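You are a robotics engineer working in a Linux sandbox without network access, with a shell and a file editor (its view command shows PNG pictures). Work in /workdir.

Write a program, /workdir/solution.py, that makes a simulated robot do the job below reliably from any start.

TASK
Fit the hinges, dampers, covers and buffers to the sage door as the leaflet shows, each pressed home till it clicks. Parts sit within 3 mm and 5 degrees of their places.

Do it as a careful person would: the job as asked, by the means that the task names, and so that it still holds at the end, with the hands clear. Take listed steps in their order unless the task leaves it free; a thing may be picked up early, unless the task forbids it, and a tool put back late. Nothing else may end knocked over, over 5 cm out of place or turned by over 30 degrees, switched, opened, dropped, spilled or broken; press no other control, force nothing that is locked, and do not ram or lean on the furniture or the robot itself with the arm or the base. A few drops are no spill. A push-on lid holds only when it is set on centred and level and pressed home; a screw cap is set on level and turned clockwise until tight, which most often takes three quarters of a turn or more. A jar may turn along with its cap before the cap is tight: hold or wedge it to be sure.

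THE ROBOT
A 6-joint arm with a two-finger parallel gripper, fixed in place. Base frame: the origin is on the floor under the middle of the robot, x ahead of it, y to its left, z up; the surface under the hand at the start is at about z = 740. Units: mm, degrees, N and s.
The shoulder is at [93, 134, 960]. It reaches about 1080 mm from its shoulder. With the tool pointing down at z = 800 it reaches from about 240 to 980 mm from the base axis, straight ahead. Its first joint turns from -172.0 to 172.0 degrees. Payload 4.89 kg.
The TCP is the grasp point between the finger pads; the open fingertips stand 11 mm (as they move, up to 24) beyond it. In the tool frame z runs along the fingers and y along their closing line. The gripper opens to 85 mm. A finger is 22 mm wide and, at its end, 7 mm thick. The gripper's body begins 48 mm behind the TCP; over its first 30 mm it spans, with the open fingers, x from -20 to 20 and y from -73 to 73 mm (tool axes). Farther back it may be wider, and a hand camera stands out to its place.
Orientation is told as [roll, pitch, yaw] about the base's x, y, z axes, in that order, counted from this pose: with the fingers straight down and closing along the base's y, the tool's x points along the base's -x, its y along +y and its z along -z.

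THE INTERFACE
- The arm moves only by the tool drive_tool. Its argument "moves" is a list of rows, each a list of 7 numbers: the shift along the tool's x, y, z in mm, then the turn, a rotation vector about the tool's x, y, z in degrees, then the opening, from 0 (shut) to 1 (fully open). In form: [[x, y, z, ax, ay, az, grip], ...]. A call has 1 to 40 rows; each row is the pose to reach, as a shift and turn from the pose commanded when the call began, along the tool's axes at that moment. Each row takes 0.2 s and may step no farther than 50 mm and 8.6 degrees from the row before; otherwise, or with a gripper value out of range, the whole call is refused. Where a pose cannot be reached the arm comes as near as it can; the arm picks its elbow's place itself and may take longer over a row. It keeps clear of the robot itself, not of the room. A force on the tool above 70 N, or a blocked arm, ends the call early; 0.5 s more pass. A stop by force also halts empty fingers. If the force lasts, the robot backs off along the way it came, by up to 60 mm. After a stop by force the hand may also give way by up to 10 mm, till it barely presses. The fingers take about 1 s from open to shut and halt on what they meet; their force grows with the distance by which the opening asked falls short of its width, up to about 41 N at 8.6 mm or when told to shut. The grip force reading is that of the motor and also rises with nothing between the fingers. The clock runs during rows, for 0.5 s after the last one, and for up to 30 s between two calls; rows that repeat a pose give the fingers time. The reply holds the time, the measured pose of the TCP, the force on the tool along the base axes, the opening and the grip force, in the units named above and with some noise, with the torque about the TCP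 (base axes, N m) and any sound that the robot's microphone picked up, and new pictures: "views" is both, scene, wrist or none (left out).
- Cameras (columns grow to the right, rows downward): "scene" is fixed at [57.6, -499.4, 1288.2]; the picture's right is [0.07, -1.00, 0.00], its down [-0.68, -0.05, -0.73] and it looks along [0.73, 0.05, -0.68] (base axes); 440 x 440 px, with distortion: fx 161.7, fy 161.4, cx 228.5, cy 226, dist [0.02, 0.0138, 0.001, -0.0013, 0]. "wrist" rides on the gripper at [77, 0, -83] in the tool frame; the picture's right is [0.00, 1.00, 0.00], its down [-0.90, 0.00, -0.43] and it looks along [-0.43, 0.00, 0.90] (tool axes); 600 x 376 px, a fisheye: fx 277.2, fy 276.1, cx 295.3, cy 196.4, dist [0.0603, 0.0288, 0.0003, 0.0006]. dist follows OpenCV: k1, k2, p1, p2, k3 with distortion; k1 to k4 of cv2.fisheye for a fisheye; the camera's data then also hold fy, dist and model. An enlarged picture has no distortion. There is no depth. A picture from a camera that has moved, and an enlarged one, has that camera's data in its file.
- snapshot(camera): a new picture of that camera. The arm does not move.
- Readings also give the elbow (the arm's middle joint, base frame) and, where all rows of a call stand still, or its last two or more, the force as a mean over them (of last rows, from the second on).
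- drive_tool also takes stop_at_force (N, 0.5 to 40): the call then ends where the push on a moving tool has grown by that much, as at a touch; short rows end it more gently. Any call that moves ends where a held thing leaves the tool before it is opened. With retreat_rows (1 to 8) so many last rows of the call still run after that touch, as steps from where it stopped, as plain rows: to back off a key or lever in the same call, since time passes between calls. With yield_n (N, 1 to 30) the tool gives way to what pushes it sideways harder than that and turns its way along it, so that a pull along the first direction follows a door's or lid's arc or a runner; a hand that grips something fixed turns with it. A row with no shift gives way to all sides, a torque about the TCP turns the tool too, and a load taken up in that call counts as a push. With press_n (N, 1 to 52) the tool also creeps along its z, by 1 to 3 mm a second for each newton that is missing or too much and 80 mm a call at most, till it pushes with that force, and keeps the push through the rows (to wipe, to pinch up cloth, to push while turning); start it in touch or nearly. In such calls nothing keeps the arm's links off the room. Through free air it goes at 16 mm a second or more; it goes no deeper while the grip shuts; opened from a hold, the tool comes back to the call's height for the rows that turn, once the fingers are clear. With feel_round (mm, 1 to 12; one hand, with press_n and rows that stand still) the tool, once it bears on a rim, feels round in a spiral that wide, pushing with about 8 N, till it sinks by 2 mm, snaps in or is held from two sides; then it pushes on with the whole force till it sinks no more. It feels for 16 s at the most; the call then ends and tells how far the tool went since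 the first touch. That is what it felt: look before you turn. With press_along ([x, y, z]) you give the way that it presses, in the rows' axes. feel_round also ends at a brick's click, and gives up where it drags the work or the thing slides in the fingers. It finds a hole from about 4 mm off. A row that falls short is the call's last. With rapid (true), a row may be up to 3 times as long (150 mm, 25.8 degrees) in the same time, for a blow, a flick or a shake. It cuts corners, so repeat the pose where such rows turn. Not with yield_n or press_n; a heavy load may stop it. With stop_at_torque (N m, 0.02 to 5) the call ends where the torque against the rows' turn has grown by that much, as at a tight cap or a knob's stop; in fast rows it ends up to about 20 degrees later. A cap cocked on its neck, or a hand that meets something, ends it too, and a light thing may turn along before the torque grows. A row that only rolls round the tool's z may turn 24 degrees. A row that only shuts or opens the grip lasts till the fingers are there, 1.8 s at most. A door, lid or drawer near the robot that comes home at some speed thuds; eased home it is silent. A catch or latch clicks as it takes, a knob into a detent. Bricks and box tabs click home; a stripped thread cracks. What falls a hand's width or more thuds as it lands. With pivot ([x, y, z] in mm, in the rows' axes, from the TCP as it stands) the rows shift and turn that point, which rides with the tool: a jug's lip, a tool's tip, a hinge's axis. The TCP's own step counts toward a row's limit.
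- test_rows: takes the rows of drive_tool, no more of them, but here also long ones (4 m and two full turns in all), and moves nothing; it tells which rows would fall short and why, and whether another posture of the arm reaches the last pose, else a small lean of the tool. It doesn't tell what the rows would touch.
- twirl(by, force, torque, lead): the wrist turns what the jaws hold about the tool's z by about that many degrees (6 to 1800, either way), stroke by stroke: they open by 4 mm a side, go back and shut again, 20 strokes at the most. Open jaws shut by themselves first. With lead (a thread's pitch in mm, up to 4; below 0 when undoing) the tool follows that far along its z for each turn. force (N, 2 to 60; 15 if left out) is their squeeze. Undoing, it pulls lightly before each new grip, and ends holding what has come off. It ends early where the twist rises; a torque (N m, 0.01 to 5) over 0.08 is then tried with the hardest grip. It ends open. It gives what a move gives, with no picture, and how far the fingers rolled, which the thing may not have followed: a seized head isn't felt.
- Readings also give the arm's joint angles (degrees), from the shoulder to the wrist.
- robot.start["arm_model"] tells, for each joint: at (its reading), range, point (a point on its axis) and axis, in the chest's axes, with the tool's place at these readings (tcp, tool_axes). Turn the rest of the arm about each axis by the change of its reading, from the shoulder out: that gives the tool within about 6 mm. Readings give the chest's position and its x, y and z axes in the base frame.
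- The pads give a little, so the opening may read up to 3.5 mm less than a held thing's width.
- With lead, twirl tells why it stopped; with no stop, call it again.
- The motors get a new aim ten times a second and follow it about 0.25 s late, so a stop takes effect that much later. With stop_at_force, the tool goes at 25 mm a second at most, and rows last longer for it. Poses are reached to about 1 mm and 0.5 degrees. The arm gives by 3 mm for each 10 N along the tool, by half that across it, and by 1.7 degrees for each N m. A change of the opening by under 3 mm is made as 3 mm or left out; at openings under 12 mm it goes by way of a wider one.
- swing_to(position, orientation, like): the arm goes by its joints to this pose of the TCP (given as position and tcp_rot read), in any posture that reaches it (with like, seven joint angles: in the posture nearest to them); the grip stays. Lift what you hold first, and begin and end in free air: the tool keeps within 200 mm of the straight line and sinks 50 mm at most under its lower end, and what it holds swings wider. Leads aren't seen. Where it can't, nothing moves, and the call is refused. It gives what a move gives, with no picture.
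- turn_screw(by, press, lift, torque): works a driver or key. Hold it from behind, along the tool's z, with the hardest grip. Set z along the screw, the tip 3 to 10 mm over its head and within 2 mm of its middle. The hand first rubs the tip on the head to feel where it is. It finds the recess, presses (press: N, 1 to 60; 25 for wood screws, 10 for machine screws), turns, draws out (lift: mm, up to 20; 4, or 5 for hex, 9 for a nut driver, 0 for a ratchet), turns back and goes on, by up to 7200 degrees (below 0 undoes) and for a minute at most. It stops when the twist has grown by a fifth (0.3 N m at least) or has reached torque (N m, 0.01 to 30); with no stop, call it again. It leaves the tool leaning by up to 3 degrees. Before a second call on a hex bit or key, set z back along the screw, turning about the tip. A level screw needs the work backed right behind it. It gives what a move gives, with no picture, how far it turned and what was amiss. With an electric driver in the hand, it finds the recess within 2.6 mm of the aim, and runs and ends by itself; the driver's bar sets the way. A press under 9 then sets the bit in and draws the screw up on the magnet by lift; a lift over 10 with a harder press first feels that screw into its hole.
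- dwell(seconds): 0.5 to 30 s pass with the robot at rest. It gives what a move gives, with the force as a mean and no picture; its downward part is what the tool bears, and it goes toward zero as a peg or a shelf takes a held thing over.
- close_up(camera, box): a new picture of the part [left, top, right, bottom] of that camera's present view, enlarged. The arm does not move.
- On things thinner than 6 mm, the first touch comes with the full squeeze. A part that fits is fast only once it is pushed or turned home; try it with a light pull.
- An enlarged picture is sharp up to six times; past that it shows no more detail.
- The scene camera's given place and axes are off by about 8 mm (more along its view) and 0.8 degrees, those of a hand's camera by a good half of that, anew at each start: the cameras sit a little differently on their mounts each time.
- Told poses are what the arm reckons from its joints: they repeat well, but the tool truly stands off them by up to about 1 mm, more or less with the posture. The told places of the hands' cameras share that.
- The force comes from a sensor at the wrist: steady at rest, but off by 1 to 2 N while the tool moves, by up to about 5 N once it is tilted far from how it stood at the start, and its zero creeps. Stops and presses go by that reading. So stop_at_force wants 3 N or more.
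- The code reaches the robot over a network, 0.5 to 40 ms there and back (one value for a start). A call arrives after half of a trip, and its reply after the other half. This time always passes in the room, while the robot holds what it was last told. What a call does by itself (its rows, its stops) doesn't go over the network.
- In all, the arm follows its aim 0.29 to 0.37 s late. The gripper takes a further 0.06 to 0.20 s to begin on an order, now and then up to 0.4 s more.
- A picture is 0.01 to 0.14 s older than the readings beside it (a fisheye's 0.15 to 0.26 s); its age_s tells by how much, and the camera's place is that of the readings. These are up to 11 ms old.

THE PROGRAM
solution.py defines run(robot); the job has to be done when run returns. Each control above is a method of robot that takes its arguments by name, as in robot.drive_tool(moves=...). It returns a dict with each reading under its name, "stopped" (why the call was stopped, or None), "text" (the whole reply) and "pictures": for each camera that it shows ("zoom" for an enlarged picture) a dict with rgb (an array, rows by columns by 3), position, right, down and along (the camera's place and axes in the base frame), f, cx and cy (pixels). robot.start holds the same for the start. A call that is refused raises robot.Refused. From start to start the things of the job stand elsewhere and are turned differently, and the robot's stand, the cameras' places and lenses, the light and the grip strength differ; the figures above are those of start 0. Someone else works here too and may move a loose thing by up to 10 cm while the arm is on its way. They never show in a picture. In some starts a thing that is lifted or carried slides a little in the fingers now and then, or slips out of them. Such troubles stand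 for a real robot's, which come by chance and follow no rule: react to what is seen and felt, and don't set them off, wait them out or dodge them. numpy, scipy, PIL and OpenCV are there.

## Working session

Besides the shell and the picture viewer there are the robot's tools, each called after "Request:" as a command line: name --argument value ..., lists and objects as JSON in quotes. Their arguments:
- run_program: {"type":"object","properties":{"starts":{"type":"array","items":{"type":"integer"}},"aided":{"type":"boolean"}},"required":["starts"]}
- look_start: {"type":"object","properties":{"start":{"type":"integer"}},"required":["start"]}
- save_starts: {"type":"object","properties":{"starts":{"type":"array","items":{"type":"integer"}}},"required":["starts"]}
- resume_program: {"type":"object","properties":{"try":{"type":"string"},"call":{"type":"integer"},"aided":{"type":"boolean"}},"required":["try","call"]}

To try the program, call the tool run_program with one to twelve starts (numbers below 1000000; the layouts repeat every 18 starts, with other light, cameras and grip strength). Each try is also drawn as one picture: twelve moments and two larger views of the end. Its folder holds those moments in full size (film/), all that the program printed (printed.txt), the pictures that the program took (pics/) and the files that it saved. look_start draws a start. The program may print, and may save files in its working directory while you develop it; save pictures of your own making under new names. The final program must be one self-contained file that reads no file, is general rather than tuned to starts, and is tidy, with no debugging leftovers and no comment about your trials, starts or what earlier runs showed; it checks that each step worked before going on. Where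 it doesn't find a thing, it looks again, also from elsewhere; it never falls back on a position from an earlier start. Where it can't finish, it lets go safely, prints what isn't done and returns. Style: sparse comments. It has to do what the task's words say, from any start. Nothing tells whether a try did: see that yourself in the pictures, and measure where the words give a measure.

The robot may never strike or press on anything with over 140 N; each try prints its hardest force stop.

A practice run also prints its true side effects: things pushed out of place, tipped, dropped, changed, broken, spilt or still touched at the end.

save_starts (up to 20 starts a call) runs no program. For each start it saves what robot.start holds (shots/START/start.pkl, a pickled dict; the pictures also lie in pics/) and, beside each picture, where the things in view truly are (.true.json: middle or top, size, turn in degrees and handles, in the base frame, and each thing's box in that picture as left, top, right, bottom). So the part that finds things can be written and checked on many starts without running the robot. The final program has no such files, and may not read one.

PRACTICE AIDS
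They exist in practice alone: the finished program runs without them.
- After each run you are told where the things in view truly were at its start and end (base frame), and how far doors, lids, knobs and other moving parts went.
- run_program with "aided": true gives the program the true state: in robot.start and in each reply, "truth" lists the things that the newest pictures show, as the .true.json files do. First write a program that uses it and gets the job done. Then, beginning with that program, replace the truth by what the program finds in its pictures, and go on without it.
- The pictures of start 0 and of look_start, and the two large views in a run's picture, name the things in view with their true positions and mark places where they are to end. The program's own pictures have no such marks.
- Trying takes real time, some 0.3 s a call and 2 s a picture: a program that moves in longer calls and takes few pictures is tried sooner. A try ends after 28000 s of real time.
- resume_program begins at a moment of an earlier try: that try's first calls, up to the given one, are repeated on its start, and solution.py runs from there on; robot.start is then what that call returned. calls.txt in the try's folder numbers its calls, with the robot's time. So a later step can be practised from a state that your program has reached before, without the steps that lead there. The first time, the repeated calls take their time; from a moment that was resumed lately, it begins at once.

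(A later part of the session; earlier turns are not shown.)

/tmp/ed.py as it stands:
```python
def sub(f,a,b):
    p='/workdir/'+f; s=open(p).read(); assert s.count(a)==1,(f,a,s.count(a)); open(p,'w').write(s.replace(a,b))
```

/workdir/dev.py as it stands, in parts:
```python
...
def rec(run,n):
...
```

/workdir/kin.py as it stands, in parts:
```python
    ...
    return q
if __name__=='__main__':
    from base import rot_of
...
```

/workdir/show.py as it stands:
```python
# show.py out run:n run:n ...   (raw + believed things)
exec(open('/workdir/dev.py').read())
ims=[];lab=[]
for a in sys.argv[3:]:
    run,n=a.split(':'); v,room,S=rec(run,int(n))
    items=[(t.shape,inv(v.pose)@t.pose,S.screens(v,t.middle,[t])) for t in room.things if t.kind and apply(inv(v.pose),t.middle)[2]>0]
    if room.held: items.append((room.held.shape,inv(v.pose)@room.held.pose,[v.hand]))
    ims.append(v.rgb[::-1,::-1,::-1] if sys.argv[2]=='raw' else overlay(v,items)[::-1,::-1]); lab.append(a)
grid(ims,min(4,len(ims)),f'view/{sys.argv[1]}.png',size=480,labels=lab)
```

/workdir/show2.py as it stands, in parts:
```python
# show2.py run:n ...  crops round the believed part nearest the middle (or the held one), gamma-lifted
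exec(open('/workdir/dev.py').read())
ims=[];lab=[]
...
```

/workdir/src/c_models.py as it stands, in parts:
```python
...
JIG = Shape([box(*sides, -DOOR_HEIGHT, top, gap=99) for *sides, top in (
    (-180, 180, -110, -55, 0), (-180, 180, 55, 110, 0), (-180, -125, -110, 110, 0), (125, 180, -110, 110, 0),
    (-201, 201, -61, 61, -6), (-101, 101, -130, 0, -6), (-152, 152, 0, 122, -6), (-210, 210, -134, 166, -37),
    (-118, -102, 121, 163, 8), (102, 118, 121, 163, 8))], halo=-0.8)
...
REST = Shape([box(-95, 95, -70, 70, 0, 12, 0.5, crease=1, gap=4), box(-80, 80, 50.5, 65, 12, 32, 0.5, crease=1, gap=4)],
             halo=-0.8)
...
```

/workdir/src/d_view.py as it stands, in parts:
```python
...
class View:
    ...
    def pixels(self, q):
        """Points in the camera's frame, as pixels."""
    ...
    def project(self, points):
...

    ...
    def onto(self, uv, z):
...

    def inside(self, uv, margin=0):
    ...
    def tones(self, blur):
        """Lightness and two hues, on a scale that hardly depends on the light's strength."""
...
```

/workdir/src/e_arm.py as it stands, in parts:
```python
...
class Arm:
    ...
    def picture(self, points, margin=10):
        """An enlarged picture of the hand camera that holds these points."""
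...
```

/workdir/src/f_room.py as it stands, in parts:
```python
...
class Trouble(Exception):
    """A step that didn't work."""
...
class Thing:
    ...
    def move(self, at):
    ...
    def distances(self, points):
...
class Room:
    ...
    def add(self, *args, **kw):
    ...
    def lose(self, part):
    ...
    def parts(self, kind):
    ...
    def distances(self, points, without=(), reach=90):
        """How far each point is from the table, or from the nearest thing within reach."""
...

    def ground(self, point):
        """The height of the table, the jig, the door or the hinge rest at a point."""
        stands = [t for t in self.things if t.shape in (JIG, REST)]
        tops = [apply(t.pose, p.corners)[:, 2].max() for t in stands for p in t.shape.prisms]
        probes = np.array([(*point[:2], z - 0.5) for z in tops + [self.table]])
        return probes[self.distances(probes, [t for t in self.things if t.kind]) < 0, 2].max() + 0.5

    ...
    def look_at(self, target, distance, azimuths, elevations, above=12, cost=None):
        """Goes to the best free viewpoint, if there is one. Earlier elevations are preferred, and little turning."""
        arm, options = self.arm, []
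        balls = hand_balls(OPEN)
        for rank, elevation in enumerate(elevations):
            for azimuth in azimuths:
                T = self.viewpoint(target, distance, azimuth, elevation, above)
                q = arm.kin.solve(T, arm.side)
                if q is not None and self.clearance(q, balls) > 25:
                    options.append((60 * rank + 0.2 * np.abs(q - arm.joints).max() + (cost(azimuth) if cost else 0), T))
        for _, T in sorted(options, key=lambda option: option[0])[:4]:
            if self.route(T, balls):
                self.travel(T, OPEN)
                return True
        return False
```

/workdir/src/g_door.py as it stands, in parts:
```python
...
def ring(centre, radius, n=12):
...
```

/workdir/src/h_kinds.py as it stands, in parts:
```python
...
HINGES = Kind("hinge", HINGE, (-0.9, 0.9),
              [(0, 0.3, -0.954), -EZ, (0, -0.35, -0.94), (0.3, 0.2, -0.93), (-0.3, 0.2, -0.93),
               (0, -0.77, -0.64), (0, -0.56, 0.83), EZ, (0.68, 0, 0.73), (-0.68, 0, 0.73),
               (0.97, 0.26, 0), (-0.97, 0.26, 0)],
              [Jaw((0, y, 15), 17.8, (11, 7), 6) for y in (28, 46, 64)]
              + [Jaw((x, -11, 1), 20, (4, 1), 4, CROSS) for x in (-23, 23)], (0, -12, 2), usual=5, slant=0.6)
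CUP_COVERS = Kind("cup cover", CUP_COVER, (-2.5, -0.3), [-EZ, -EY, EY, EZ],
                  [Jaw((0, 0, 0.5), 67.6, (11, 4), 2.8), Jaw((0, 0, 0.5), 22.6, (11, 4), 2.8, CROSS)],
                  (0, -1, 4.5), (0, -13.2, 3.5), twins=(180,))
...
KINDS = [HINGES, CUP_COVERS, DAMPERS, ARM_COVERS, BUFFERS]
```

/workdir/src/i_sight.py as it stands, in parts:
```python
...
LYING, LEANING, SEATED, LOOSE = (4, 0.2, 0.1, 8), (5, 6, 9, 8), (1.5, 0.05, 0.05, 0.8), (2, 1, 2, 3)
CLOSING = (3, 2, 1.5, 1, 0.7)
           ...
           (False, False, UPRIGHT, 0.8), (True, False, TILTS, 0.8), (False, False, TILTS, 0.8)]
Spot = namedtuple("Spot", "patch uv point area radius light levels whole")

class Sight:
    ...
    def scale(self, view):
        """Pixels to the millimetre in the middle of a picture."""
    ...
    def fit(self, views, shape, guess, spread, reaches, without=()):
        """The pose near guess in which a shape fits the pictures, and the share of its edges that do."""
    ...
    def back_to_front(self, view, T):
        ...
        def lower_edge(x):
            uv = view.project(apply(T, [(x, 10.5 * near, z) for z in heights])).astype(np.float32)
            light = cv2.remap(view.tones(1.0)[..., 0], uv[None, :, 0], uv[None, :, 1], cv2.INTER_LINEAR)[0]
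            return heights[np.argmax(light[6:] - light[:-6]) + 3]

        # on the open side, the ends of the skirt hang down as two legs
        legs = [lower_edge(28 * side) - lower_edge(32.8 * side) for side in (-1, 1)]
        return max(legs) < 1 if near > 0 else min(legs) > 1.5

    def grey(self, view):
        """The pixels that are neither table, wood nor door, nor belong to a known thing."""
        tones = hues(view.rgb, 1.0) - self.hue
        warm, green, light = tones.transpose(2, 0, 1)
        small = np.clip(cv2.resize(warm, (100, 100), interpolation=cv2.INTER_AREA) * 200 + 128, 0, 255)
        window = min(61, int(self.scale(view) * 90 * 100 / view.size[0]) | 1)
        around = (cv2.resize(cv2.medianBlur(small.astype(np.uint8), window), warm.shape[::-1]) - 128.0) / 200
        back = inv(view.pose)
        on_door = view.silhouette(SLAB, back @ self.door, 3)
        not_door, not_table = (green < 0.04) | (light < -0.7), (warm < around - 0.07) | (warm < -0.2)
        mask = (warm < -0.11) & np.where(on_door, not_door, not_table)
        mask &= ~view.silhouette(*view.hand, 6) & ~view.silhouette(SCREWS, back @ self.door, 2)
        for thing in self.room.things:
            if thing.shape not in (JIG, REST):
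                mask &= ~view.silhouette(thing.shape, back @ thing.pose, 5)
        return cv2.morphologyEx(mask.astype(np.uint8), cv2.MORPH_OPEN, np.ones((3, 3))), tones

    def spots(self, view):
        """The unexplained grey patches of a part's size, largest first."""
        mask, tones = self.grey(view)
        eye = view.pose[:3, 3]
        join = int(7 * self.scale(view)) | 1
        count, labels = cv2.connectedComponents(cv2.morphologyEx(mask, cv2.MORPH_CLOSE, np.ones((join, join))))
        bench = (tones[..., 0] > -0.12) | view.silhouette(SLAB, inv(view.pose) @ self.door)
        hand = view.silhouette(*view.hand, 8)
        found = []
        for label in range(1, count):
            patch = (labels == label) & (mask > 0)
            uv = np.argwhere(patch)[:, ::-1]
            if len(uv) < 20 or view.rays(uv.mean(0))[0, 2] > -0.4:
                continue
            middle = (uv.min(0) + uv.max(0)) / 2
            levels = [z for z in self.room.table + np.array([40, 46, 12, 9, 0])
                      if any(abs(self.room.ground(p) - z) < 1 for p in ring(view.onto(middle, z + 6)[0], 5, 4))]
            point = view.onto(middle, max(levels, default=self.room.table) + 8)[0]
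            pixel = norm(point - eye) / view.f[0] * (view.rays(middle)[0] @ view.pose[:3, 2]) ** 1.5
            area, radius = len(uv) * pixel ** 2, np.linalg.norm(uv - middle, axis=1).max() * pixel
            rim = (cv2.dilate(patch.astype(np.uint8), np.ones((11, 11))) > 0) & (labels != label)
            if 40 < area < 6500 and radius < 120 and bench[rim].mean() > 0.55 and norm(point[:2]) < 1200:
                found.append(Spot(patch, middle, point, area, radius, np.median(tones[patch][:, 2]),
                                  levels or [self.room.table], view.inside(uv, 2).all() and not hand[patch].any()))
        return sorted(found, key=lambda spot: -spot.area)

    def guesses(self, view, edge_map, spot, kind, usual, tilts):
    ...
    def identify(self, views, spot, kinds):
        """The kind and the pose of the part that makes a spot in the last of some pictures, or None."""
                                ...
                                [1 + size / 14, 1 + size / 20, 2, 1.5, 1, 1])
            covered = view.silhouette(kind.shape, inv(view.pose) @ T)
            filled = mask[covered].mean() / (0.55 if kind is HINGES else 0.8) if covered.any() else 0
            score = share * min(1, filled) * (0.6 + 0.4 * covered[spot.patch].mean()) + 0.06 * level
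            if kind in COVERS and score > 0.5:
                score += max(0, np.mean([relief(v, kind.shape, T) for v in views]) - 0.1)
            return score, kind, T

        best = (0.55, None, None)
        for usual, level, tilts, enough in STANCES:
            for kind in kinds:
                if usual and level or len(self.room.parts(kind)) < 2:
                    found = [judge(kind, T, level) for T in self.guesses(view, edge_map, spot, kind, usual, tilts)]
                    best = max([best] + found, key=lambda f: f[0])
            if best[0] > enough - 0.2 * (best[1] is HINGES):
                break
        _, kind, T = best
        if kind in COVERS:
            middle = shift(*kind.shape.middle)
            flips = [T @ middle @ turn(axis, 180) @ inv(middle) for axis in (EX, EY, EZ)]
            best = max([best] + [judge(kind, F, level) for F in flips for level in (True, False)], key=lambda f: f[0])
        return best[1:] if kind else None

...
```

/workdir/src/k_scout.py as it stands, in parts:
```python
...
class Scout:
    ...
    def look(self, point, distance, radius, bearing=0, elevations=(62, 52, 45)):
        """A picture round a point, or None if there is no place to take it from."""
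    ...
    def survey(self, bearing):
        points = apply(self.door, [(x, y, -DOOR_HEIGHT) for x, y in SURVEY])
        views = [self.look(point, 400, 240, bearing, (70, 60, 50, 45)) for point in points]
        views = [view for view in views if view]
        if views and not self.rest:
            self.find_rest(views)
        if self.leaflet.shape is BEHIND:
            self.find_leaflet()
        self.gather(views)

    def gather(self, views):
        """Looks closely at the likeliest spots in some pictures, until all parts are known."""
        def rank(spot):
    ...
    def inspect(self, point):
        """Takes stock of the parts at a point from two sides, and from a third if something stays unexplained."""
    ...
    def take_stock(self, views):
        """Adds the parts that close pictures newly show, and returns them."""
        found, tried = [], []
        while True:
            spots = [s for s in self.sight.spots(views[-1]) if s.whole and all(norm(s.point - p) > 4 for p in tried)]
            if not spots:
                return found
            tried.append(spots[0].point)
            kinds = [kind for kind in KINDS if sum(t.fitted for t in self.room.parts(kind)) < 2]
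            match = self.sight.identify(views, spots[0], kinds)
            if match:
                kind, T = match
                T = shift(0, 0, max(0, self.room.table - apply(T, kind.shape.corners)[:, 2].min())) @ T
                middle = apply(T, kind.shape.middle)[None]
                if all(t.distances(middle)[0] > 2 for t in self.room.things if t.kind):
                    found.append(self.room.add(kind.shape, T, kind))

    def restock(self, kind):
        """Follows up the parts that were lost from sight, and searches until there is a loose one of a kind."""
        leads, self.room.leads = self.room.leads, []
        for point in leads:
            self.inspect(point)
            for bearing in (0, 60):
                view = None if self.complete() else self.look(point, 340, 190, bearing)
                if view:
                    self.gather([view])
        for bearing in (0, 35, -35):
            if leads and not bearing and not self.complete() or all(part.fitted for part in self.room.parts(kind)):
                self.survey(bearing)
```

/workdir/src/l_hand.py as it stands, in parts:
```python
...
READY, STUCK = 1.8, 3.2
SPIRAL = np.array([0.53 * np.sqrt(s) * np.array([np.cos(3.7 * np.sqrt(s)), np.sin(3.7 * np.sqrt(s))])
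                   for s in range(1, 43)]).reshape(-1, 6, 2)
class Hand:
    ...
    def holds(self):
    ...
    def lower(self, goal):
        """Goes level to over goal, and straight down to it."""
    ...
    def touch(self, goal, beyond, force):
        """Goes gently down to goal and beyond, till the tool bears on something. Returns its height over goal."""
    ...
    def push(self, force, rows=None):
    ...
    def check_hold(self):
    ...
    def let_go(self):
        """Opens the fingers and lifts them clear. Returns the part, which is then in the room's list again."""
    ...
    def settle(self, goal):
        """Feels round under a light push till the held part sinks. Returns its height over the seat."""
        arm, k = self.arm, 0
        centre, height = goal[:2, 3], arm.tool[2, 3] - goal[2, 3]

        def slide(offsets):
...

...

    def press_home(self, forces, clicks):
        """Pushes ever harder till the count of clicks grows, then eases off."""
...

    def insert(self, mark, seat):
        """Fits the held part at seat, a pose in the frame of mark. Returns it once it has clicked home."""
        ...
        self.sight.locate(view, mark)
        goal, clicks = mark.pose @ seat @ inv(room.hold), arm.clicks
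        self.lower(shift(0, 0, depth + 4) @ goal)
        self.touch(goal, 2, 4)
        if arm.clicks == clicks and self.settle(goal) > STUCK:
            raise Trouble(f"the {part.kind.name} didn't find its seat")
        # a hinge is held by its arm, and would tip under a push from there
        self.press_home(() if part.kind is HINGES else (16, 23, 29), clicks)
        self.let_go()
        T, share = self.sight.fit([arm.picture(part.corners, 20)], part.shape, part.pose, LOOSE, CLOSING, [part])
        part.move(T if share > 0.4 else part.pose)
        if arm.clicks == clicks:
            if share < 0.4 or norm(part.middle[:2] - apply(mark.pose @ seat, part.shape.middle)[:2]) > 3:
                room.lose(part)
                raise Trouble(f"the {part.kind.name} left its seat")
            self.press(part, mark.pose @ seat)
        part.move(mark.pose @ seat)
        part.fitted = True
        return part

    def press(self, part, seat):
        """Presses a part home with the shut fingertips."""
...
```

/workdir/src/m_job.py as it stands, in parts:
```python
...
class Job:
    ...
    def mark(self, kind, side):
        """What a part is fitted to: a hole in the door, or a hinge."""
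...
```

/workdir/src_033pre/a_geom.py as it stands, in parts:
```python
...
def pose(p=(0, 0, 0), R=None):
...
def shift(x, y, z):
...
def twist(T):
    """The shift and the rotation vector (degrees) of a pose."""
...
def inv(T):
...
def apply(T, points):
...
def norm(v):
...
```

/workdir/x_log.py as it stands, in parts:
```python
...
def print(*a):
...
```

```bash
cd /workdir; grep -n '===== right cup cover' -A62 runs/034_start231/log.txt | cut -c1-170
```

```text
87:[ 255.9 c156 v43] ===== right cup cover
88-[ 255.9 c156 v43] pick fit cup cover [ 206.2 -257.4  -42.1] cost 27 w 67.6 open 84 lean 0/0 [ 0.    0.   14.63]
89-[ 260.7 c159 v44]   fit CUP_COVER [ 0.74 -1.08  0.07  0.01 -0.    0.16] 1.0
90-[ 266.5 c162 v44]   touch 0.16 lat [0.72 0.39] True
91-[ 266.5 c162 v44]   fit CUP_COVER [ 0.   -0.02  0.07  0.01 -0.    0.  ] 1.0
92-[ 271.3 c165 v44]   picked True width 67.8 39.2 [-0.11  0.    0.57  0.   -0.02  0.  ]
93-[ 280.4 c169 v45]   in hand [ 1.79  0.12  0.14 -0.02  1.62  0.05] 0.99 free [ 0.57  0.04  1.96 -0.01 -0.45  0.06] 0.98
94-[ 280.4 c169 v45]   took [ 0.57  0.04  1.96 -0.01 -0.45  0.06]
95-[ 280.4 c169 v45]   fit HINGE [-0.07  0.58 -0.   -0.   -0.    0.18] 0.89
96-[ 280.4 c169 v45]   fit HINGE [-0.07  0.09 -0.   -0.   -0.    0.18] 0.88
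97-[ 284.8 c172 v45]   touch 10.58 lat [0.62 0.3 ] True
98-[ 286.7 c173 v45]   push 6 [-1.58 -0.1  12.58] F [2.2 1.  4.5] w 0.0
99-[ 286.7 c173 v45] !!! right cup cover: the cup cover slipped out
100-[ 290.7 c175 v45] inspect [108.7  74.1   8. ]
101-[ 294.5 c179 v47]   identify [81.1 72.1  8. ] 105 11 -0.9 -> None 8.0s
102-[ 305.7 c181 v48]   identify [120.6  39.3   2. ] 76 15 -0.77 -> None 13.4s
103-[ 305.7 c181 v48]   identify [75.9 71.8  8. ] 61 13 -1.01 -> None 6.6s
104-[ 305.7 c181 v48]   identify [139.7  76.    8. ] 49 11 -0.77 -> None 8.0s
105-[ 336.3 c183 v49] inspect [280.   15.4 -38. ]
106-[ 341.4 c187 v51]   identify [277.   15.8 -38. ] 783 21 -0.3 -> ('damper', array([271.5,  15.8, -35.5]), array([ 0.,  0., -1.])) 0.9s
107-[ 345.6 c189 v52] inspect [-250.2  -75.8  -38. ]
108-[ 348.2 c191 v53] survey 0
109-[ 361.5 c203 v59] inspect [ 466.1 -391.6  -38. ]
110-[ 366.1 c205 v60] inspect [-471.1 -392.3  -38. ]
111-[ 370.0 c207 v61] stock {'hinge': 2, 'cup cover': 1, 'damper': 2, 'arm cover': 2, 'buffer': 2}
112-[ 370.0 c207 v61] survey 35
113-[ 384.4 c219 v67] inspect [ 106.  -312.6  -38. ]
114-[ 393.2 c225 v70] inspect [-270.6   -8.1  -26. ]
115-[ 396.1 c227 v71] inspect [-628.3 -210.4  -38. ]
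116-[ 398.3 c229 v72] stock {'hinge': 2, 'cup cover': 1, 'damper': 2, 'arm cover': 2, 'buffer': 2}
117-[ 398.3 c229 v72] survey -35
118-[ 412.8 c241 v78] inspect [-122.6 -144.   -38. ]
119-[ 417.8 c245 v80]   identify [ -73.8 -151.8  -38. ] 310 15 0.06 -> None 0.7s
120-[ 422.0 c247 v81]   identify [ -73.8 -151.8  -38. ] 310 15 0.06 -> None 0.7s
121-[ 422.0 c247 v81] inspect [ 306.4 -332.6  -38. ]
122-[ 430.9 c253 v84] inspect [ 246.3 -204.7  -38. ]
123-[ 433.4 c255 v85] inspect [636.1 -35.5 -38. ]
124-[ 435.8 c257 v86] stock {'hinge': 2, 'cup cover': 1, 'damper': 2, 'arm cover': 2, 'buffer': 2}
125-[ 435.8 c257 v86] !!! right cup cover: no cup cover to be had
126-[ 437.2 c258 v86] survey 0
127-[ 451.4 c270 v92] inspect [ 468.1 -391.7  -38. ]
128-[ 456.1 c272 v93] inspect [-469.3 -392.8  -38. ]
129-[ 460.0 c274 v94] stock {'hinge': 2, 'cup cover': 1, 'damper': 2, 'arm cover': 2, 'buffer': 2}
130-[ 460.0 c274 v94] survey 35
131-[ 474.4 c286 v100] inspect [165.2  85.2 -38. ]
132-[ 477.7 c288 v101] inspect [ 106.6 -311.9  -38. ]
133-[ 485.4 c294 v104] inspect [-270.7   -8.6  -26. ]
134-[ 488.8 c296 v105] inspect [-629.1 -211.   -38. ]
135-[ 491.0 c298 v106] stock {'hinge': 2, 'cup cover': 1, 'damper': 2, 'arm cover': 2, 'buffer': 2}
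136-[ 491.0 c298 v106] survey -35
137-[ 506.5 c311 v112] inspect [-122.5 -144.   -38. ]
138-[ 509.3 c313 v113] inspect [ 303.2 -333.6  -38. ]
139-[ 511.8 c315 v114] inspect [-445.4  -69.6  -26. ]
140-[ 515.6 c317 v115] inspect [ 246.5 -204.3  -38. ]
141-[ 519.2 c319 v116] inspect [635.7 -35.5 -38. ]
142-[ 521.9 c321 v117] stock {'hinge': 2, 'cup cover': 1, 'damper': 2, 'arm cover': 2, 'buffer': 2}
143-[ 521.9 c321 v117] !!! right cup cover: no cup cover to be had
144-[ 523.3 c322 v117] survey 0
145-[ 537.5 c334 v123] inspect [ 467.4 -391.9  -38. ]
146-[ 542.3 c336 v124] inspect [-469.6 -392.6  -38. ]
147-[ 546.2 c338 v125] stock {'hinge': 2, 'cup cover': 1, 'damper': 2, 'arm cover': 2, 'buffer': 2}
148-[ 546.2 c338 v125] survey 35
149-[ 560.8 c350 v131] inspect [ 106.  -312.1  -38. ]
```

```bash
cd /workdir; grep -n '===== right hinge' -A34 runs/034_start235/log.txt | cut -c1-190
```

```text
43:[ 161.7 c89 v33] ===== right hinge
44-[ 161.7 c89 v33] pick turn hinge [-427.9  117.5  -24.2] cost 46 w 17.8 open 38 lean 4/13 [ 0.   36.96 30.65]
45-[ 163.8 c91 v34]   fit HINGE [ 0.76 -0.21  0.09  0.27  0.15  0.03] 0.78
46-[ 171.5 c96 v34]   picked True width 17.9 32.6 [-0.43  0.   -0.2   0.   -0.34  0.  ]
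47-[ 171.5 c96 v34] set down [  0.  -15.5  28.3]
48-[ 184.5 c101 v34]   touch -0.67 lat [0.59 0.17] True
49-[ 187.1 c103 v34] pick fit hinge [0.  0.  7.6] cost 29 w 17.8 open 38 lean 17/0 [ 0.   28.   33.08]
50-[ 189.4 c105 v35]   fit HINGE [ 0.47  0.74 -0.97  0.38  0.14 -0.63] 0.74
51-[ 197.1 c110 v35]   picked True width 17.9 32.7 [-0.28  0.    0.15  0.    0.08  0.  ]
52-[ 205.1 c113 v35]    STOP stopped in row 6: the held thing left the tool; the commanded pose is now the measured one [ 1.12  0.65 -0.65]
53-[ 205.1 c113 v35] !!! right hinge: stopped in row 6: the held thing left the tool; the commanded pose is now the measured one
54-[ 207.8 c115 v35] inspect [109.  146.2  16. ]
55-[ 211.4 c119 v37]   identify [ 95.2 132.6 -29. ] 3865 72 -0.2 -> None 38.7s
56-[ 244.3 c121 v38]   identify [124.7 135.  -29. ] 3632 69 -0.34 -> None 28.6s
57-[ 275.2 c123 v39] inspect [117.2 151.6 -29. ]
58-[ 278.9 c127 v41]   identify [ 94.1 132.8 -29. ] 3860 72 -0.16 -> None 27.7s
59-[ 309.7 c129 v42]   identify [126.9 135.5 -29. ] 3616 69 -0.28 -> None 25.1s
60-[ 337.9 c131 v43] inspect [ 96.4 134.8 -29. ]
61-[ 344.9 c137 v46]   identify [126.7 135.6 -29. ] 3591 70 -0.29 -> None 24.8s
62-[ 344.9 c137 v46] survey 0
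63-[ 382.9 c149 v52] inspect [129.  166.1 -29. ]
64-[ 388.8 c153 v54]   identify [125.5 134.7 -29. ] 3646 69 -0.3 -> None 26.2s
65-[ 417.2 c155 v55]   identify [111.6 159.1 -38. ] 4335 72 -0.2 -> None 26.4s
66-[ 417.2 c155 v55] inspect [-289.1  -45.   -26. ]
67-[ 446.0 c157 v56] inspect [-184.   27.    2.]
68-[ 447.6 c159 v57] inspect [-564.7  361.8  -38. ]
69-[ 447.6 c159 v57] inspect [567.8 352.8 -38. ]
70-[ 447.6 c159 v57] inspect [-459.1 -393.   -38. ]
71-[ 452.4 c163 v59]   identify [-412.6 -403.3  -38. ] 240 22 -0.47 -> None 1.2s
72-[ 456.7 c165 v60]   identify [-412.6 -403.3  -38. ] 240 22 -0.47 -> None 1.4s
73-[ 456.7 c165 v60] stock {'hinge': 1, 'cup cover': 2, 'damper': 2, 'arm cover': 2, 'buffer': 2}
74-[ 456.7 c165 v60] survey 35
75-[ 471.9 c177 v66] inspect [110.1 161.6 -38. ]
76-[ 477.2 c181 v68]   identify [113.5 159.9 -38. ] 4243 70 -0.28 -> None 23.0s
77-[ 502.5 c183 v69] inspect [111.2 110.9   8. ]
```

```bash
cd /workdir; python3 show.py out raw 034_start231:45 034_start231:46 034_start231:47 034_start231:48 034_start235:37 034_start235:38 034_start235:55 034_start235:68
```

```text
(no output)
```

View /workdir/view/out.png

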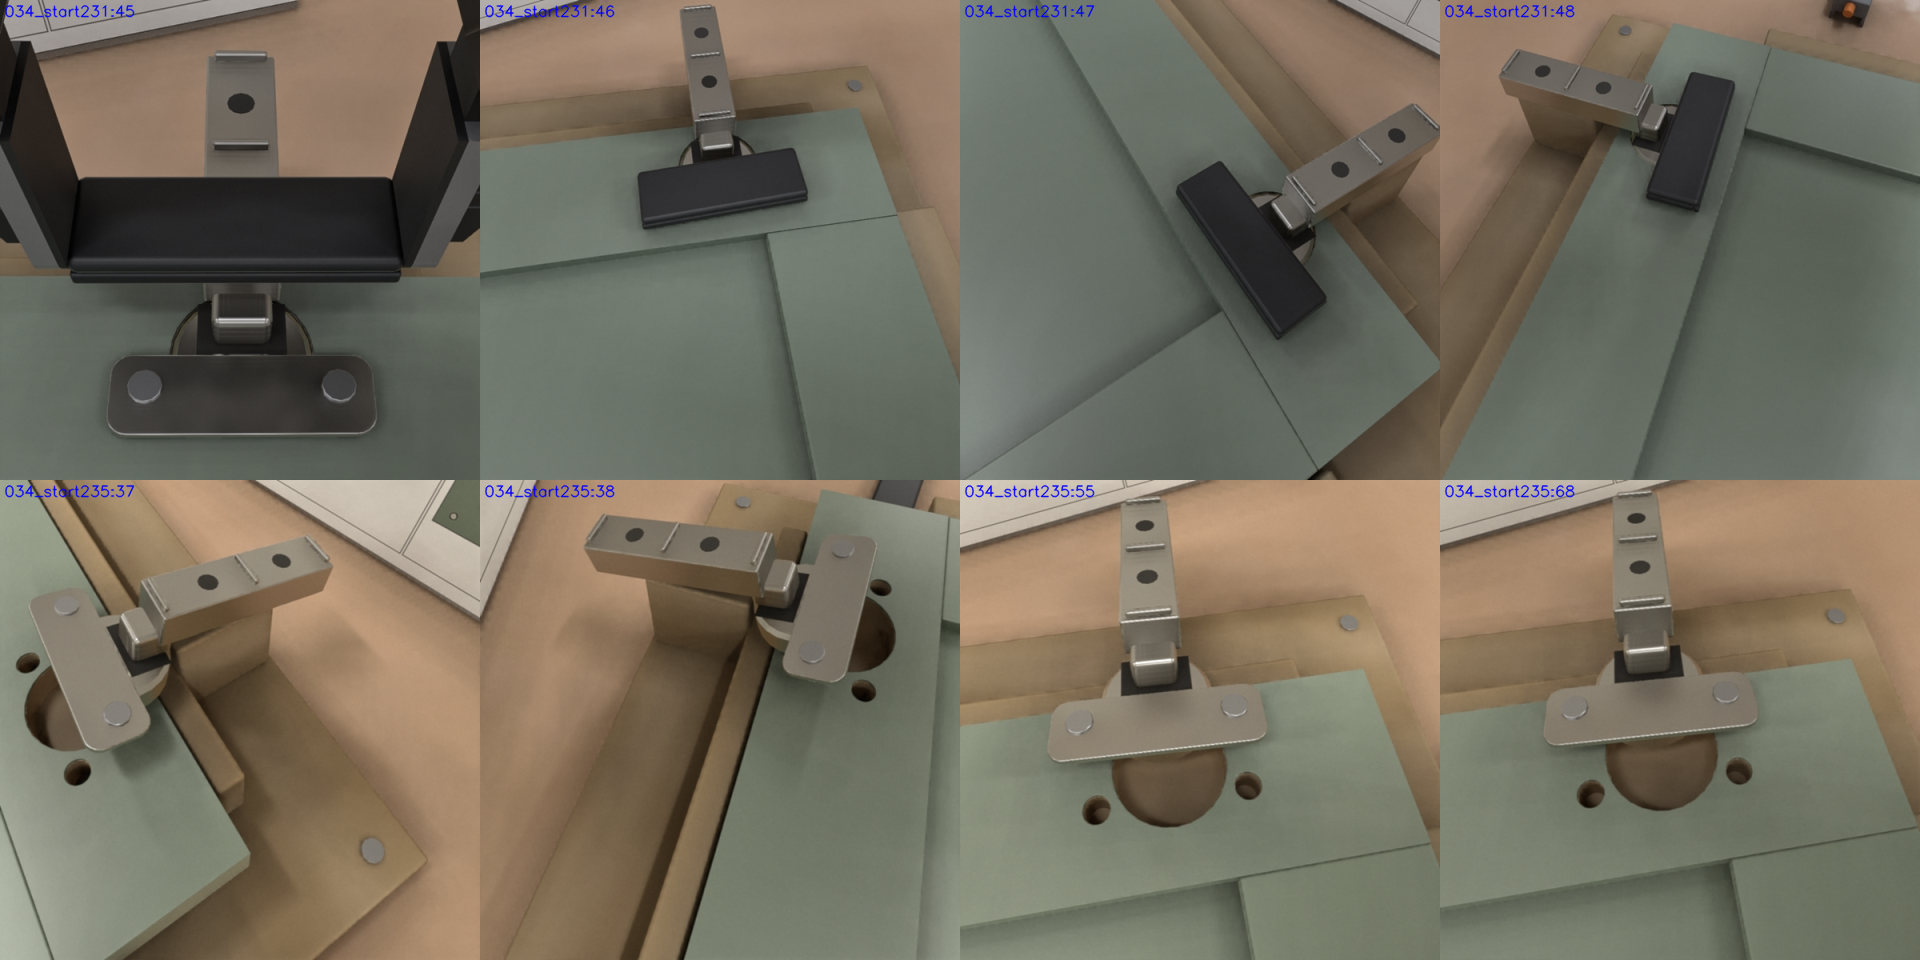

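```bash
cd /workdir; grep -n "didn't find its seat" -B16 -A22 runs/034_start233/log.txt | cut -c1-165 | cut -d- -f2- ; echo; grep -n "no cup cover to be had" -B2 -A4 runs/034_start242/log.txt | cut -c1-165| cut -d- -f2-;  grep "'cup cover', arr" runs/034_start242/log.txt | cut -c1-165; echo; grep -n "didn't find its seat" -B14 -A1 runs/034_start248/log.txt | cut -c1-165| cut -d- -f2-; echo;  grep -n "didn't find its seat" -B14 -A1 runs/034_start242/log.txt | cut -c1-165| cut -d- -f2-
```

```text
[ 214.8 c138 v38]   touch -0.16 lat [ 0.27 -0.61] True
[ 214.8 c138 v38]   fit CUP_COVER [-0.01  0.19  0.    0.    0.    0.  ] 1.0
[ 219.3 c141 v38]   picked True width 68.0 28.8 [ 0.43  0.   -0.42  0.    0.3   0.  ]
[ 224.0 c144 v39]   in hand [ 0.46 -0.02  0.01  0.07  0.02 -0.17] 0.99 free [ 0.3   0.03  0.25  0.06 -0.33 -0.17] 0.99
[ 224.0 c144 v39]   took [ 0.46 -0.02  0.01  0.07  0.02 -0.17]
[ 224.0 c144 v39]   fit HINGE [-0.32 -0.18 -0.   -0.   -0.    0.11] 0.89
[ 224.0 c144 v39]   fit HINGE [ 0.17  0.28 -0.   -0.   -0.    0.1 ] 0.88
[ 229.9 c148 v39]   touch 5.0 lat [-0.24  0.42] True
[ 231.7 c149 v39]   push 6 [-0.24  0.02  4.6 ] F [3.6 0.5 5.8] w 68.0
[ 233.5 c150 v39]   push 6 [-0.14  0.72  4.5 ] F [-1.8 -0.2  4.9] w 68.0
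[ 235.4 c151 v39]   push 6 [ 0.17 -0.78  4.9 ] F [5.3 1.5 5. ] w 68.0
[ 237.2 c152 v39]   push 6 [1.46 0.43 4.4 ] F [-2.7  2.7  6.9] w 68.0
[ 239.1 c153 v39]   push 6 [-1.44  0.32  4.8 ] F [ 1.9 -3.6  4.5] w 68.0
[ 240.9 c154 v39]   push 6 [-0.23 -0.98  4.7 ] F [7.5 3.3 5.2] w 68.0
[ 242.7 c155 v39]   push 6 [1.66 0.23 4.6 ] F [-2.2  5.7  7.6] w 68.0
[ 243.9 c156 v39]   push 6 [ 0.86 -0.18  4.6 ] F [ 0.2  -0.62  5.96] w 68.0
94:[ 243.9 c156 v39] !!! right cup cover: the cup cover didn't find its seat
[ 245.2 c157 v39] set down [ 467.3 -145.8  -28.7]
[ 247.6 c158 v39]    STOP stopped in row 8: the held thing left the tool; the commanded pose is now the measured one [0.  0.2 0.4]
[ 251.1 c160 v39] inspect [401.5 -80.4 -38. ]
[ 255.1 c164 v41]   identify [358.4 -38.  -38. ] 1377 34 -0.92 -> ('cup cover', array([356.4, -35.3, -42. ]), array([-0.,  0., -1.])) 2.3s
[ 255.1 c164 v41] pick fit cup cover [356.4 -35.3 -42. ] cost 27 w 67.6 open 84 lean 0/0 [ 0.    0.   14.63]
[ 259.1 c166 v42]   fit CUP_COVER [ 0.42  0.04 -0.01  0.    0.   -0.06] 1.0
[ 259.1 c166 v42]   fit CUP_COVER [-0.42 -0.02 -0.   -0.01 -0.   -0.02] 0.98
[ 265.5 c170 v42]   touch 2.94 lat [ 0.02 -0.16] True
[ 265.5 c170 v42]   grip 68.0
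[ 265.5 c170 v42] !!! right cup cover: something is under the fingers
[ 266.7 c171 v42] inspect [356.8 -35.1 -38. ]
[ 270.6 c175 v44]   identify [358.6 -38.1 -38. ] 1377 34 -0.93 -> ('cup cover', array([356.4, -35.3, -42. ]), array([ 0.,  0., -1.])) 1.6s
[ 270.6 c175 v44] pick fit cup cover [356.4 -35.3 -42. ] cost 42 w 67.6 open 84 lean 0/0 [ 0.    0.   14.63]
[ 277.0 c178 v45]   fit CUP_COVER [-0.6   0.54  0.01 -0.    0.   -0.  ] 1.0
[ 277.0 c178 v45]   fit CUP_COVER [ 0.6  -0.53  0.01  0.   -0.   -0.02] 0.75
[ 283.7 c182 v45]   touch -0.23 lat [ 0.08 -0.24] True
[ 283.7 c182 v45]   fit CUP_COVER [-0.   -0.21  0.05 -0.    0.    0.  ] 1.0
[ 288.7 c185 v45]   picked True width 68.0 29.0 [-0.12  0.   -0.53  0.   -0.01 -0.  ]
[ 292.4 c188 v46]   in hand [ 1.07 -0.03  0.01 -0.12 -0.42  0.34] 1.0 free [ 0.44 -0.04  0.86 -0.11 -1.32  0.35] 0.98
[ 292.4 c188 v46]   took [ 1.07 -0.03  0.01 -0.12 -0.42  0.34]
[ 292.4 c188 v46]   fit HINGE [ 0.58  0.22  0.   -0.01  0.   -0.32] 0.89
[ 292.4 c188 v46]   fit HINGE [ 0.09  0.22  0.   -0.01  0.   -0.32] 0.89

[ 266.3 c169 v43]   fit CUP_COVER [-0.14  0.34  0.13  0.13  0.08 -0.01] 0.9
[ 266.3 c169 v43] ===== right cup cover
96:[ 266.3 c169 v43] !!! right cup cover: no cup cover to be had
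[ 273.5 c170 v43] inspect [ 134.3 -103.     8. ]
[ 282.9 c178 v47] inspect [ 215.5 -181.1  -38. ]
[ 286.8 c182 v49]   identify [ 220.6 -179.5  -38. ] 1298 34 -0.88 -> ('cup cover', array([ 218.2, -178.2,  -42. ]), array([-0., -0., -1.])) 1.5s
[ 286.8 c182 v49] pick fit cup cover [ 218.2 -178.2  -42. ] cost 27 w 67.6 open 84 lean 0/0 [ 0.    0.   14.63]
[  39.3 c33 v14]   identify [ 163.2 -178.4  -38. ] 1308 34 -0.81 -> ('cup cover', array([ 161.3, -177.1,  -42. ]), array([-0., -0., -1.])) 3.1s
[  39.3 c33 v14]   identify [130.  -95.3 -38. ] 170 37 -1.21 -> ('cup cover', array([ 134.3, -103. ,  -36.5]), array([-0.01,  0.88, -0.47])) 8.4s
[  65.9 c45 v20]   identify [318.2 246.  -38. ] 1151 30 -1.04 -> ('cup cover', array([320. , 252.9, -42. ]), array([ 0., -0., -1.])) 1.9s
[ 286.8 c182 v49]   identify [ 220.6 -179.5  -38. ] 1298 34 -0.88 -> ('cup cover', array([ 218.2, -178.2,  -42. ]), array([-0., -0., -1.])) 1.5s

[ 149.0 c98 v34]   picked True width 18.0 28.8 [-0.2   0.   -0.28  0.   -0.28  0.  ]
[ 158.4 c102 v35]   in hand [ 0.45  0.05  2.98 -0.08 -1.29  0.19] 0.83 free [ 0.41  0.05  3.06 -0.08 -1.31  0.18] 0.82
[ 158.4 c102 v35]   took [ 0.41  0.05  3.06 -0.08 -1.31  0.18]
[ 158.4 c102 v35]   fit BORE [ 0.32 -0.39 -0.    0.   -0.    0.01] 1.0
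[ 158.4 c102 v35]   fit BORE [-0.17  0.11 -0.    0.   -0.    0.02] 1.0
[ 166.0 c107 v35]   touch 6.15 lat [-0.19  0.6 ] True
[ 167.9 c108 v35]   push 6 [-0.3  -0.7   5.85] F [ 2.  -0.3  3.7] w 18.0
[ 169.7 c109 v35]   push 6 [0.   0.1  5.55] F [-2.  -0.7  5.9] w 18.0
[ 171.5 c110 v35]   push 6 [-0.3  -1.1   5.75] F [5.3 0.9 5. ] w 18.0
[ 173.3 c111 v35]   push 6 [1.01 0.3  5.45] F [-2.7  2.8  6.3] w 18.0
[ 175.2 c112 v35]   push 6 [-0.89  0.91  5.65] F [ 0.8 -3.9  4.2] w 18.0
[ 177.0 c113 v35]   push 6 [-0.7  -1.3   6.05] F [8.3 2.5 5.1] w 18.0
[ 178.8 c114 v35]   push 6 [1.5  0.1  5.45] F [-2.1  2.6  5.8] w 18.0
[ 180.1 c115 v35]   push 6 [ 0.5  -0.4   5.55] F [-0.14 -1.21  4.56] w 18.0
60:[ 180.1 c115 v35] !!! right hinge: the hinge didn't find its seat
[ 181.3 c116 v35] set down [-283.6  116.7   11.6]

[ 481.4 c299 v66]   picked True width 23.6 27.6 [0.34 0.   0.09 0.   0.   0.  ]
[ 485.4 c302 v67]   in hand [ 0.51 -0.14  0.03 -0.01  0.22  0.04] 0.99 free [ 0.18 -0.15  0.47 -0.01 -0.08  0.04] 0.97
[ 485.4 c302 v67]   took [ 0.51 -0.14  0.03 -0.01  0.22  0.04]
[ 485.4 c302 v67]   fit HINGE [-0.08 -0.01  0.   -0.    0.   -0.15] 0.61
[ 485.4 c302 v67]   fit HINGE [-0.01  0.22 -0.    0.   -0.   -0.12] 0.44
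[ 491.2 c306 v67]   touch 3.96 lat [-0.01  0.16] True
[ 493.1 c307 v67]   push 6 [-0.43 -0.12  3.76] F [ 1.  -0.1  6.7] w 23.6
[ 494.9 c308 v67]   push 6 [0.21 0.52 3.76] F [-5.6 -0.3  4.8] w 23.6
[ 496.8 c309 v67]   push 6 [-0.85 -0.54  3.86] F [2.6 1.  5.3] w 23.6
[ 498.6 c310 v67]   push 6 [ 0.42 -1.11  3.66] F [-5.4  1.7  6.6] w 23.6
[ 500.5 c311 v67]   push 6 [0.35 0.66 3.66] F [-1.8 -6.7  6.1] w 23.6
[ 502.3 c312 v67]   push 6 [-1.21 -1.18  3.56] F [3.4 2.2 4.9] w 23.6
[ 504.2 c313 v67]   push 6 [ 1.34 -1.74  3.56] F [-5.2  1.6  8.5] w 23.6
[ 505.4 c314 v67]   push 6 [ 0.91 -0.47  3.56] F [-1.98 -2.14  5.29] w 23.6
203:[ 505.4 c314 v67] !!! right arm cover: the arm cover didn't find its seat
[ 506.7 c315 v67] set down [ 0.7 -0.5 19.5]
```

```bash
cd /workdir; cp -r src src_034; python3 - <<'EOF'
exec(open('/tmp/ed.py').read())
sub('src/f_room.py','''    def ground(self, point):
        """The height of the table, the jig, the door or the hinge rest at a point."""
        stands = [t for t in self.things if t.shape in (JIG, REST)]
        tops = [apply(t.pose, p.corners)[:, 2].max() for t in stands for p in t.shape.prisms]
        probes = np.array([(*point[:2], z - 0.5) for z in tops + [self.table]])
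''','''    def levels(self):
        """The heights of the table, the jig, the door and the hinge rest."""
        stands = [t for t in self.things if t.shape in (JIG, REST)]
        return sorted({self.table} | {round(t.pose[2, 3] + p.offsets[-2], 2) for t in stands for p in t.shape.prisms})

    def ground(self, point):
        """The height of the surface at a point."""
        probes = np.array([(*point[:2], z - 0.5) for z in self.levels()])
''')
sub('src/i_sight.py','''Spot = namedtuple("Spot", "patch uv point area radius light levels whole")''',
'''# where a part can lie on a fitted hinge: how far along it, and at which heights
PERCHES = [(-12, [2]), (22, [15, 23]), (45, [15, 23]), (68, [15, 23])]
Spot = namedtuple("Spot", "patch uv point area radius light levels whole under", defaults=[None])''')
sub('src/i_sight.py','''    def grey(self, view):''','''    def grey(self, view, without=None):''')
sub('src/i_sight.py','''            if thing.shape not in (JIG, REST):
                mask &=''','''            if thing.shape not in (JIG, REST) and thing is not without:
                mask &=''')
sub('src/i_sight.py','''    def spots(self, view):''','''    def levels(self, view, uv):
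        """The heights of the surfaces on which something may lie that shows at some pixels."""
        return [z for z in self.room.levels() if any(abs(self.room.ground(p) - z) < 1 for p in view.onto(uv, z + 6))]

    def spots(self, view):''')
sub('src/i_sight.py','''            levels = [z for z in self.room.table + np.array([40, 46, 12, 9, 0])
                      if any(abs(self.room.ground(p) - z) < 1 for p in ring(view.onto(middle, z + 6)[0], 5, 4))]
            point = view.onto(middle, max(levels, default=self.room.table) + 8)[0]
''','''            core = ring([*middle, 0], 5 * self.scale(view), 4)[:, :2]
            point = view.onto(middle, max(self.levels(view, core), default=self.room.table) + 8)[0]
''')
sub('src/i_sight.py','''                found.append(Spot(patch, middle, point, area, radius, np.median(tones[patch][:, 2]),
                                  levels or [self.room.table], view.inside(uv, 2).all() and not hand[patch].any()))
        return sorted(found, key=lambda spot: -spot.area)
''','''                levels = self.levels(view, np.vstack([core, uv[::len(uv) // 12]])) or [self.room.table]
                found.append(Spot(patch, middle, point, area, radius, np.median(tones[patch][:, 2]), levels,
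                                  view.inside(uv, 2).all() and not hand[patch].any()))
        return sorted(found, key=lambda spot: -spot.area)

    def perches(self, view, hinge):
        """Spots on a fitted hinge, where a part that lies on it makes no patch of its own."""
        for y, heights in PERCHES:
            point = apply(hinge.pose, [0, y, heights[0] + 6])
            uv = view.project(point)[0]
            patch = cv2.circle(np.zeros(view.size[::-1], np.uint8), [int(v) for v in uv], 3, 1, -1) > 0
            if patch.any():
                yield Spot(patch, uv, point, 0, 24, -0.5, hinge.pose[2, 3] + np.array(heights), True, hinge)
''')
sub('src/i_sight.py','''        mask, tones = self.grey(view)
        # the sides''','''        mask, tones = self.grey(view, spot.under)
        # the sides''')
sub('src/i_sight.py','''        best = (0.55, None, None)''','''        best = (0.8 if spot.under else 0.55, None, None)''')
sub('src/k_scout.py','''            match = self.sight.identify(views, spots[0], kinds)
            if match:
                kind, T = match
                T = shift(0, 0, max(0, self.room.table - apply(T, kind.shape.corners)[:, 2].min())) @ T
                middle = apply(T, kind.shape.middle)[None]
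                if all(t.distances(middle)[0] > 2 for t in self.room.things if t.kind):
                    found.append(self.room.add(kind.shape, T, kind))
''','''            found += self.admit(views, spots[0], kinds)

    def admit(self, views, spot, kinds):
        """Adds the part that makes a spot, if there is one and it has room there. Returns a list of it."""
        match = self.sight.identify(views, spot, kinds)
        if not match:
            return []
        kind, T = match
        T = shift(0, 0, max(0, self.room.table - apply(T, kind.shape.corners)[:, 2].min())) @ T
        middle = apply(T, kind.shape.middle)[None]
        others = [t for t in self.room.things if t is not spot.under and t is not self.leaflet]
        if any(t.distances(middle)[0] < (2 if t.kind else -5) for t in others):
            return []
        return [self.room.add(kind.shape, T, kind)]

    def search_hinges(self, point, reach):
        """Looks for missing parts on top of the fitted hinges near a point."""
        def missing():
            return [kind for kind in KINDS if kind is not HINGES and len(self.room.parts(kind)) < 2]

        for hinge in self.room.parts(HINGES):
            if hinge.fitted and norm(hinge.middle[:2] - point[:2]) < reach and missing():
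                views = [view for view in (self.look(hinge.middle, 220, 70, bearing) for bearing in (-45, 20)) if view]
                for spot in self.sight.perches(views[-1], hinge) if views else ():
                    self.admit(views, spot, missing())
''')
sub('src/k_scout.py','''            self.inspect(point)
            for bearing in (0, 60):''','''            self.inspect(point)
            self.search_hinges(point, 100)
            for bearing in (0, 60):''')
sub('src/k_scout.py','''        self.gather(views)

''','''        self.gather(views)
        self.search_hinges(self.door[:3, 3], np.inf)

''')
sub('src/l_hand.py','''        """Feels round under a light push till the held part sinks. Returns its height over the seat."""
        arm, k = self.arm, 0
''','''        """Feels round under a light push. True once the held part has sunk into its seat, or is hemmed in by it."""
        arm, k, hemmed = self.arm, 0, 0
''')
sub('src/l_hand.py','''            return height
        while height > READY and k < (len(SPIRAL) if height > STUCK else 2):
            now = slide(SPIRAL[k])
            k += 1
            if now < max(height - 0.8, READY):
                centre, height, k = arm.tool[:2, 3], now, 0
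        return slide(np.zeros((3, 2)))
''','''            return True
        while height > READY and hemmed < 2 and k < (len(SPIRAL) if height > STUCK else 2):
            now = slide(SPIRAL[k])
            hemmed = hemmed + 1 if norm(centre + SPIRAL[k][-1] - arm.tool[:2, 3]) > 1.4 else 0
            k += 1
            if now < max(height - 0.8, READY):
                centre, height, k, hemmed = arm.tool[:2, 3], now, 0, 0
        return slide(np.zeros((3, 2))) <= STUCK or hemmed == 2
''')
sub('src/l_hand.py','''    def insert(self, mark, seat):''','''    def bring_home(self, goal, depth):
        """Lowers the held part into its seat and pushes on it. False if it slips out on the way."""
        arm, kind, clicks = self.arm, self.room.held.kind, self.arm.clicks
        try:
            self.lower(shift(0, 0, depth + 4) @ goal)
            self.check_hold()
            self.touch(goal, 2, 4)
            self.check_hold()
            if arm.clicks == clicks and not self.settle(goal):
                raise Trouble(f"the {kind.name} didn't find its seat")
        except Trouble:
            if self.holds():
                raise
            return False
        # a hinge is held by its arm, and would tip under a push from there
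        self.press_home(() if kind is HINGES else (16, 23, 29), clicks)
        return True

    def insert(self, mark, seat):''')
sub('src/l_hand.py','''        goal, clicks = mark.pose @ seat @ inv(room.hold), arm.clicks
        self.lower(shift(0, 0, depth + 4) @ goal)
        self.touch(goal, 2, 4)
        if arm.clicks == clicks and self.settle(goal) > STUCK:
            raise Trouble(f"the {part.kind.name} didn't find its seat")
        # a hinge is held by its arm, and would tip under a push from there
        self.press_home(() if part.kind is HINGES else (16, 23, 29), clicks)
        self.let_go()
        T, share = self.sight.fit([arm.picture(part.corners, 20)], part.shape, part.pose, LOOSE, CLOSING, [part])
        part.move(T if share > 0.4 else part.pose)
        if arm.clicks == clicks:
            if share < 0.4 or norm(part.middle[:2] - apply(mark.pose @ seat, part.shape.middle)[:2]) > 3:
                room.lose(part)
                raise Trouble(f"the {part.kind.name} left its seat")
            self.press(part, mark.pose @ seat)
        part.move(mark.pose @ seat)
''','''        home, clicks = mark.pose @ seat, arm.clicks
        held = self.bring_home(home @ inv(room.hold), depth)
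        self.let_go().move(shift(0, 0, 1.3 * (arm.clicks == clicks)) @ home)
        T, share = self.sight.fit([arm.picture(part.corners, 20)], part.shape, part.pose, LOOSE, CLOSING, [part])
        if arm.clicks == clicks:
            off = twist(inv(home) @ T)
            if share < (0.4 if held else 0.7) or norm(off[:2]) > 3 or off[2] > 4.5 or norm(off[3:]) > 8:
                room.lose(part)
                raise Trouble(f"the {part.kind.name} " + ("left its seat" if held else "slipped out"))
            part.move(T)
            self.press(part, home)
        part.move(home)
''')
EOF
cat > /tmp/p1.py <<'EOF'
exec(open('/workdir/dev.py').read())
import inspect,textwrap
src=open('/workdir/src/i_sight.py').read().replace("best = (0.8 if spot.under else 0.55, None, None)","best = (0.3, None, None)").replace("        return best[1:] if kind else None","        self.score=best[0]\n        return best[1:] if kind else None")
exec(src)
def two(run,a,b):
    va,_,_=rec(run,a); v,room,S=rec(run,b); return [va,v],room,S
if __name__=='__main__':
    vs,room,S=two('034_start231',47,48); D=inv(vs[-1].d['door'])
    for h in room.parts(HINGES):
        for sp in S.perches(vs[-1],h):
            t=time.time(); r=S.identify(vs,sp,[CUP_COVERS]); print(apply(D,sp.point),r and (apply(D@r[1],r[0].shape.middle),twist(D@r[1])[3:]),round(S.score,2),round(time.time()-t,1))
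    for a,b in ((36,37),(37,38),(54,55)):
        vs,room,S=two('034_start235',a,b); D=inv(vs[-1].d['door'])
        sp=S.spots(vs[-1])[0]; t=time.time(); r=S.identify(vs,sp,[HINGES]); print(np.array(sp.levels)-room.table,r and (apply(D@r[1],r[0].shape.middle),twist(D@r[1])[3:]),round(S.score,2),round(time.time()-t,1))
EOF
export OMP_NUM_THREADS=1; python3 /tmp/p1.py; grep -h 'fit HINGE\|fit CUP\|fit DAMPER\|fit ARM' runs/034_start2*/log.txt | wc -l
```

```text
[110.24  75.41   8.  ] (array([108.87,  74.85,   5.92]), array([ 0.  , -0.  ,  2.51])) 1.18 1.4
[110.16 109.41  21.  ] (array([107.27, 127.98,  19.7 ]), array([-70.89,  70.18, -68.47])) 0.59 14.5
[110.11 132.41  21.  ] (array([107.29, 127.99,  19.69]), array([-70.79,  70.07, -68.55])) 0.59 17.2
[110.06 155.41  21.  ] (array([108.25, 132.16,  23.09]), array([ 68.47, -68.55, -69.34])) 0.59 14.9
[ 0.  9. 46. 54.] (array([109.96, 134.96,  12.09]), array([-13.16,  -0.39,  -2.63])) 0.89 7.0
[ 0.  9. 46.] (array([109.82, 134.82,  11.98]), array([-13.13,  -0.33,  -2.74])) 0.78 4.7
[ 0.  9. 40. 46. 54.] (array([109.83, 134.55,  12.22]), array([-13.57,   0.05,  -2.63])) 0.82 8.0
510
```

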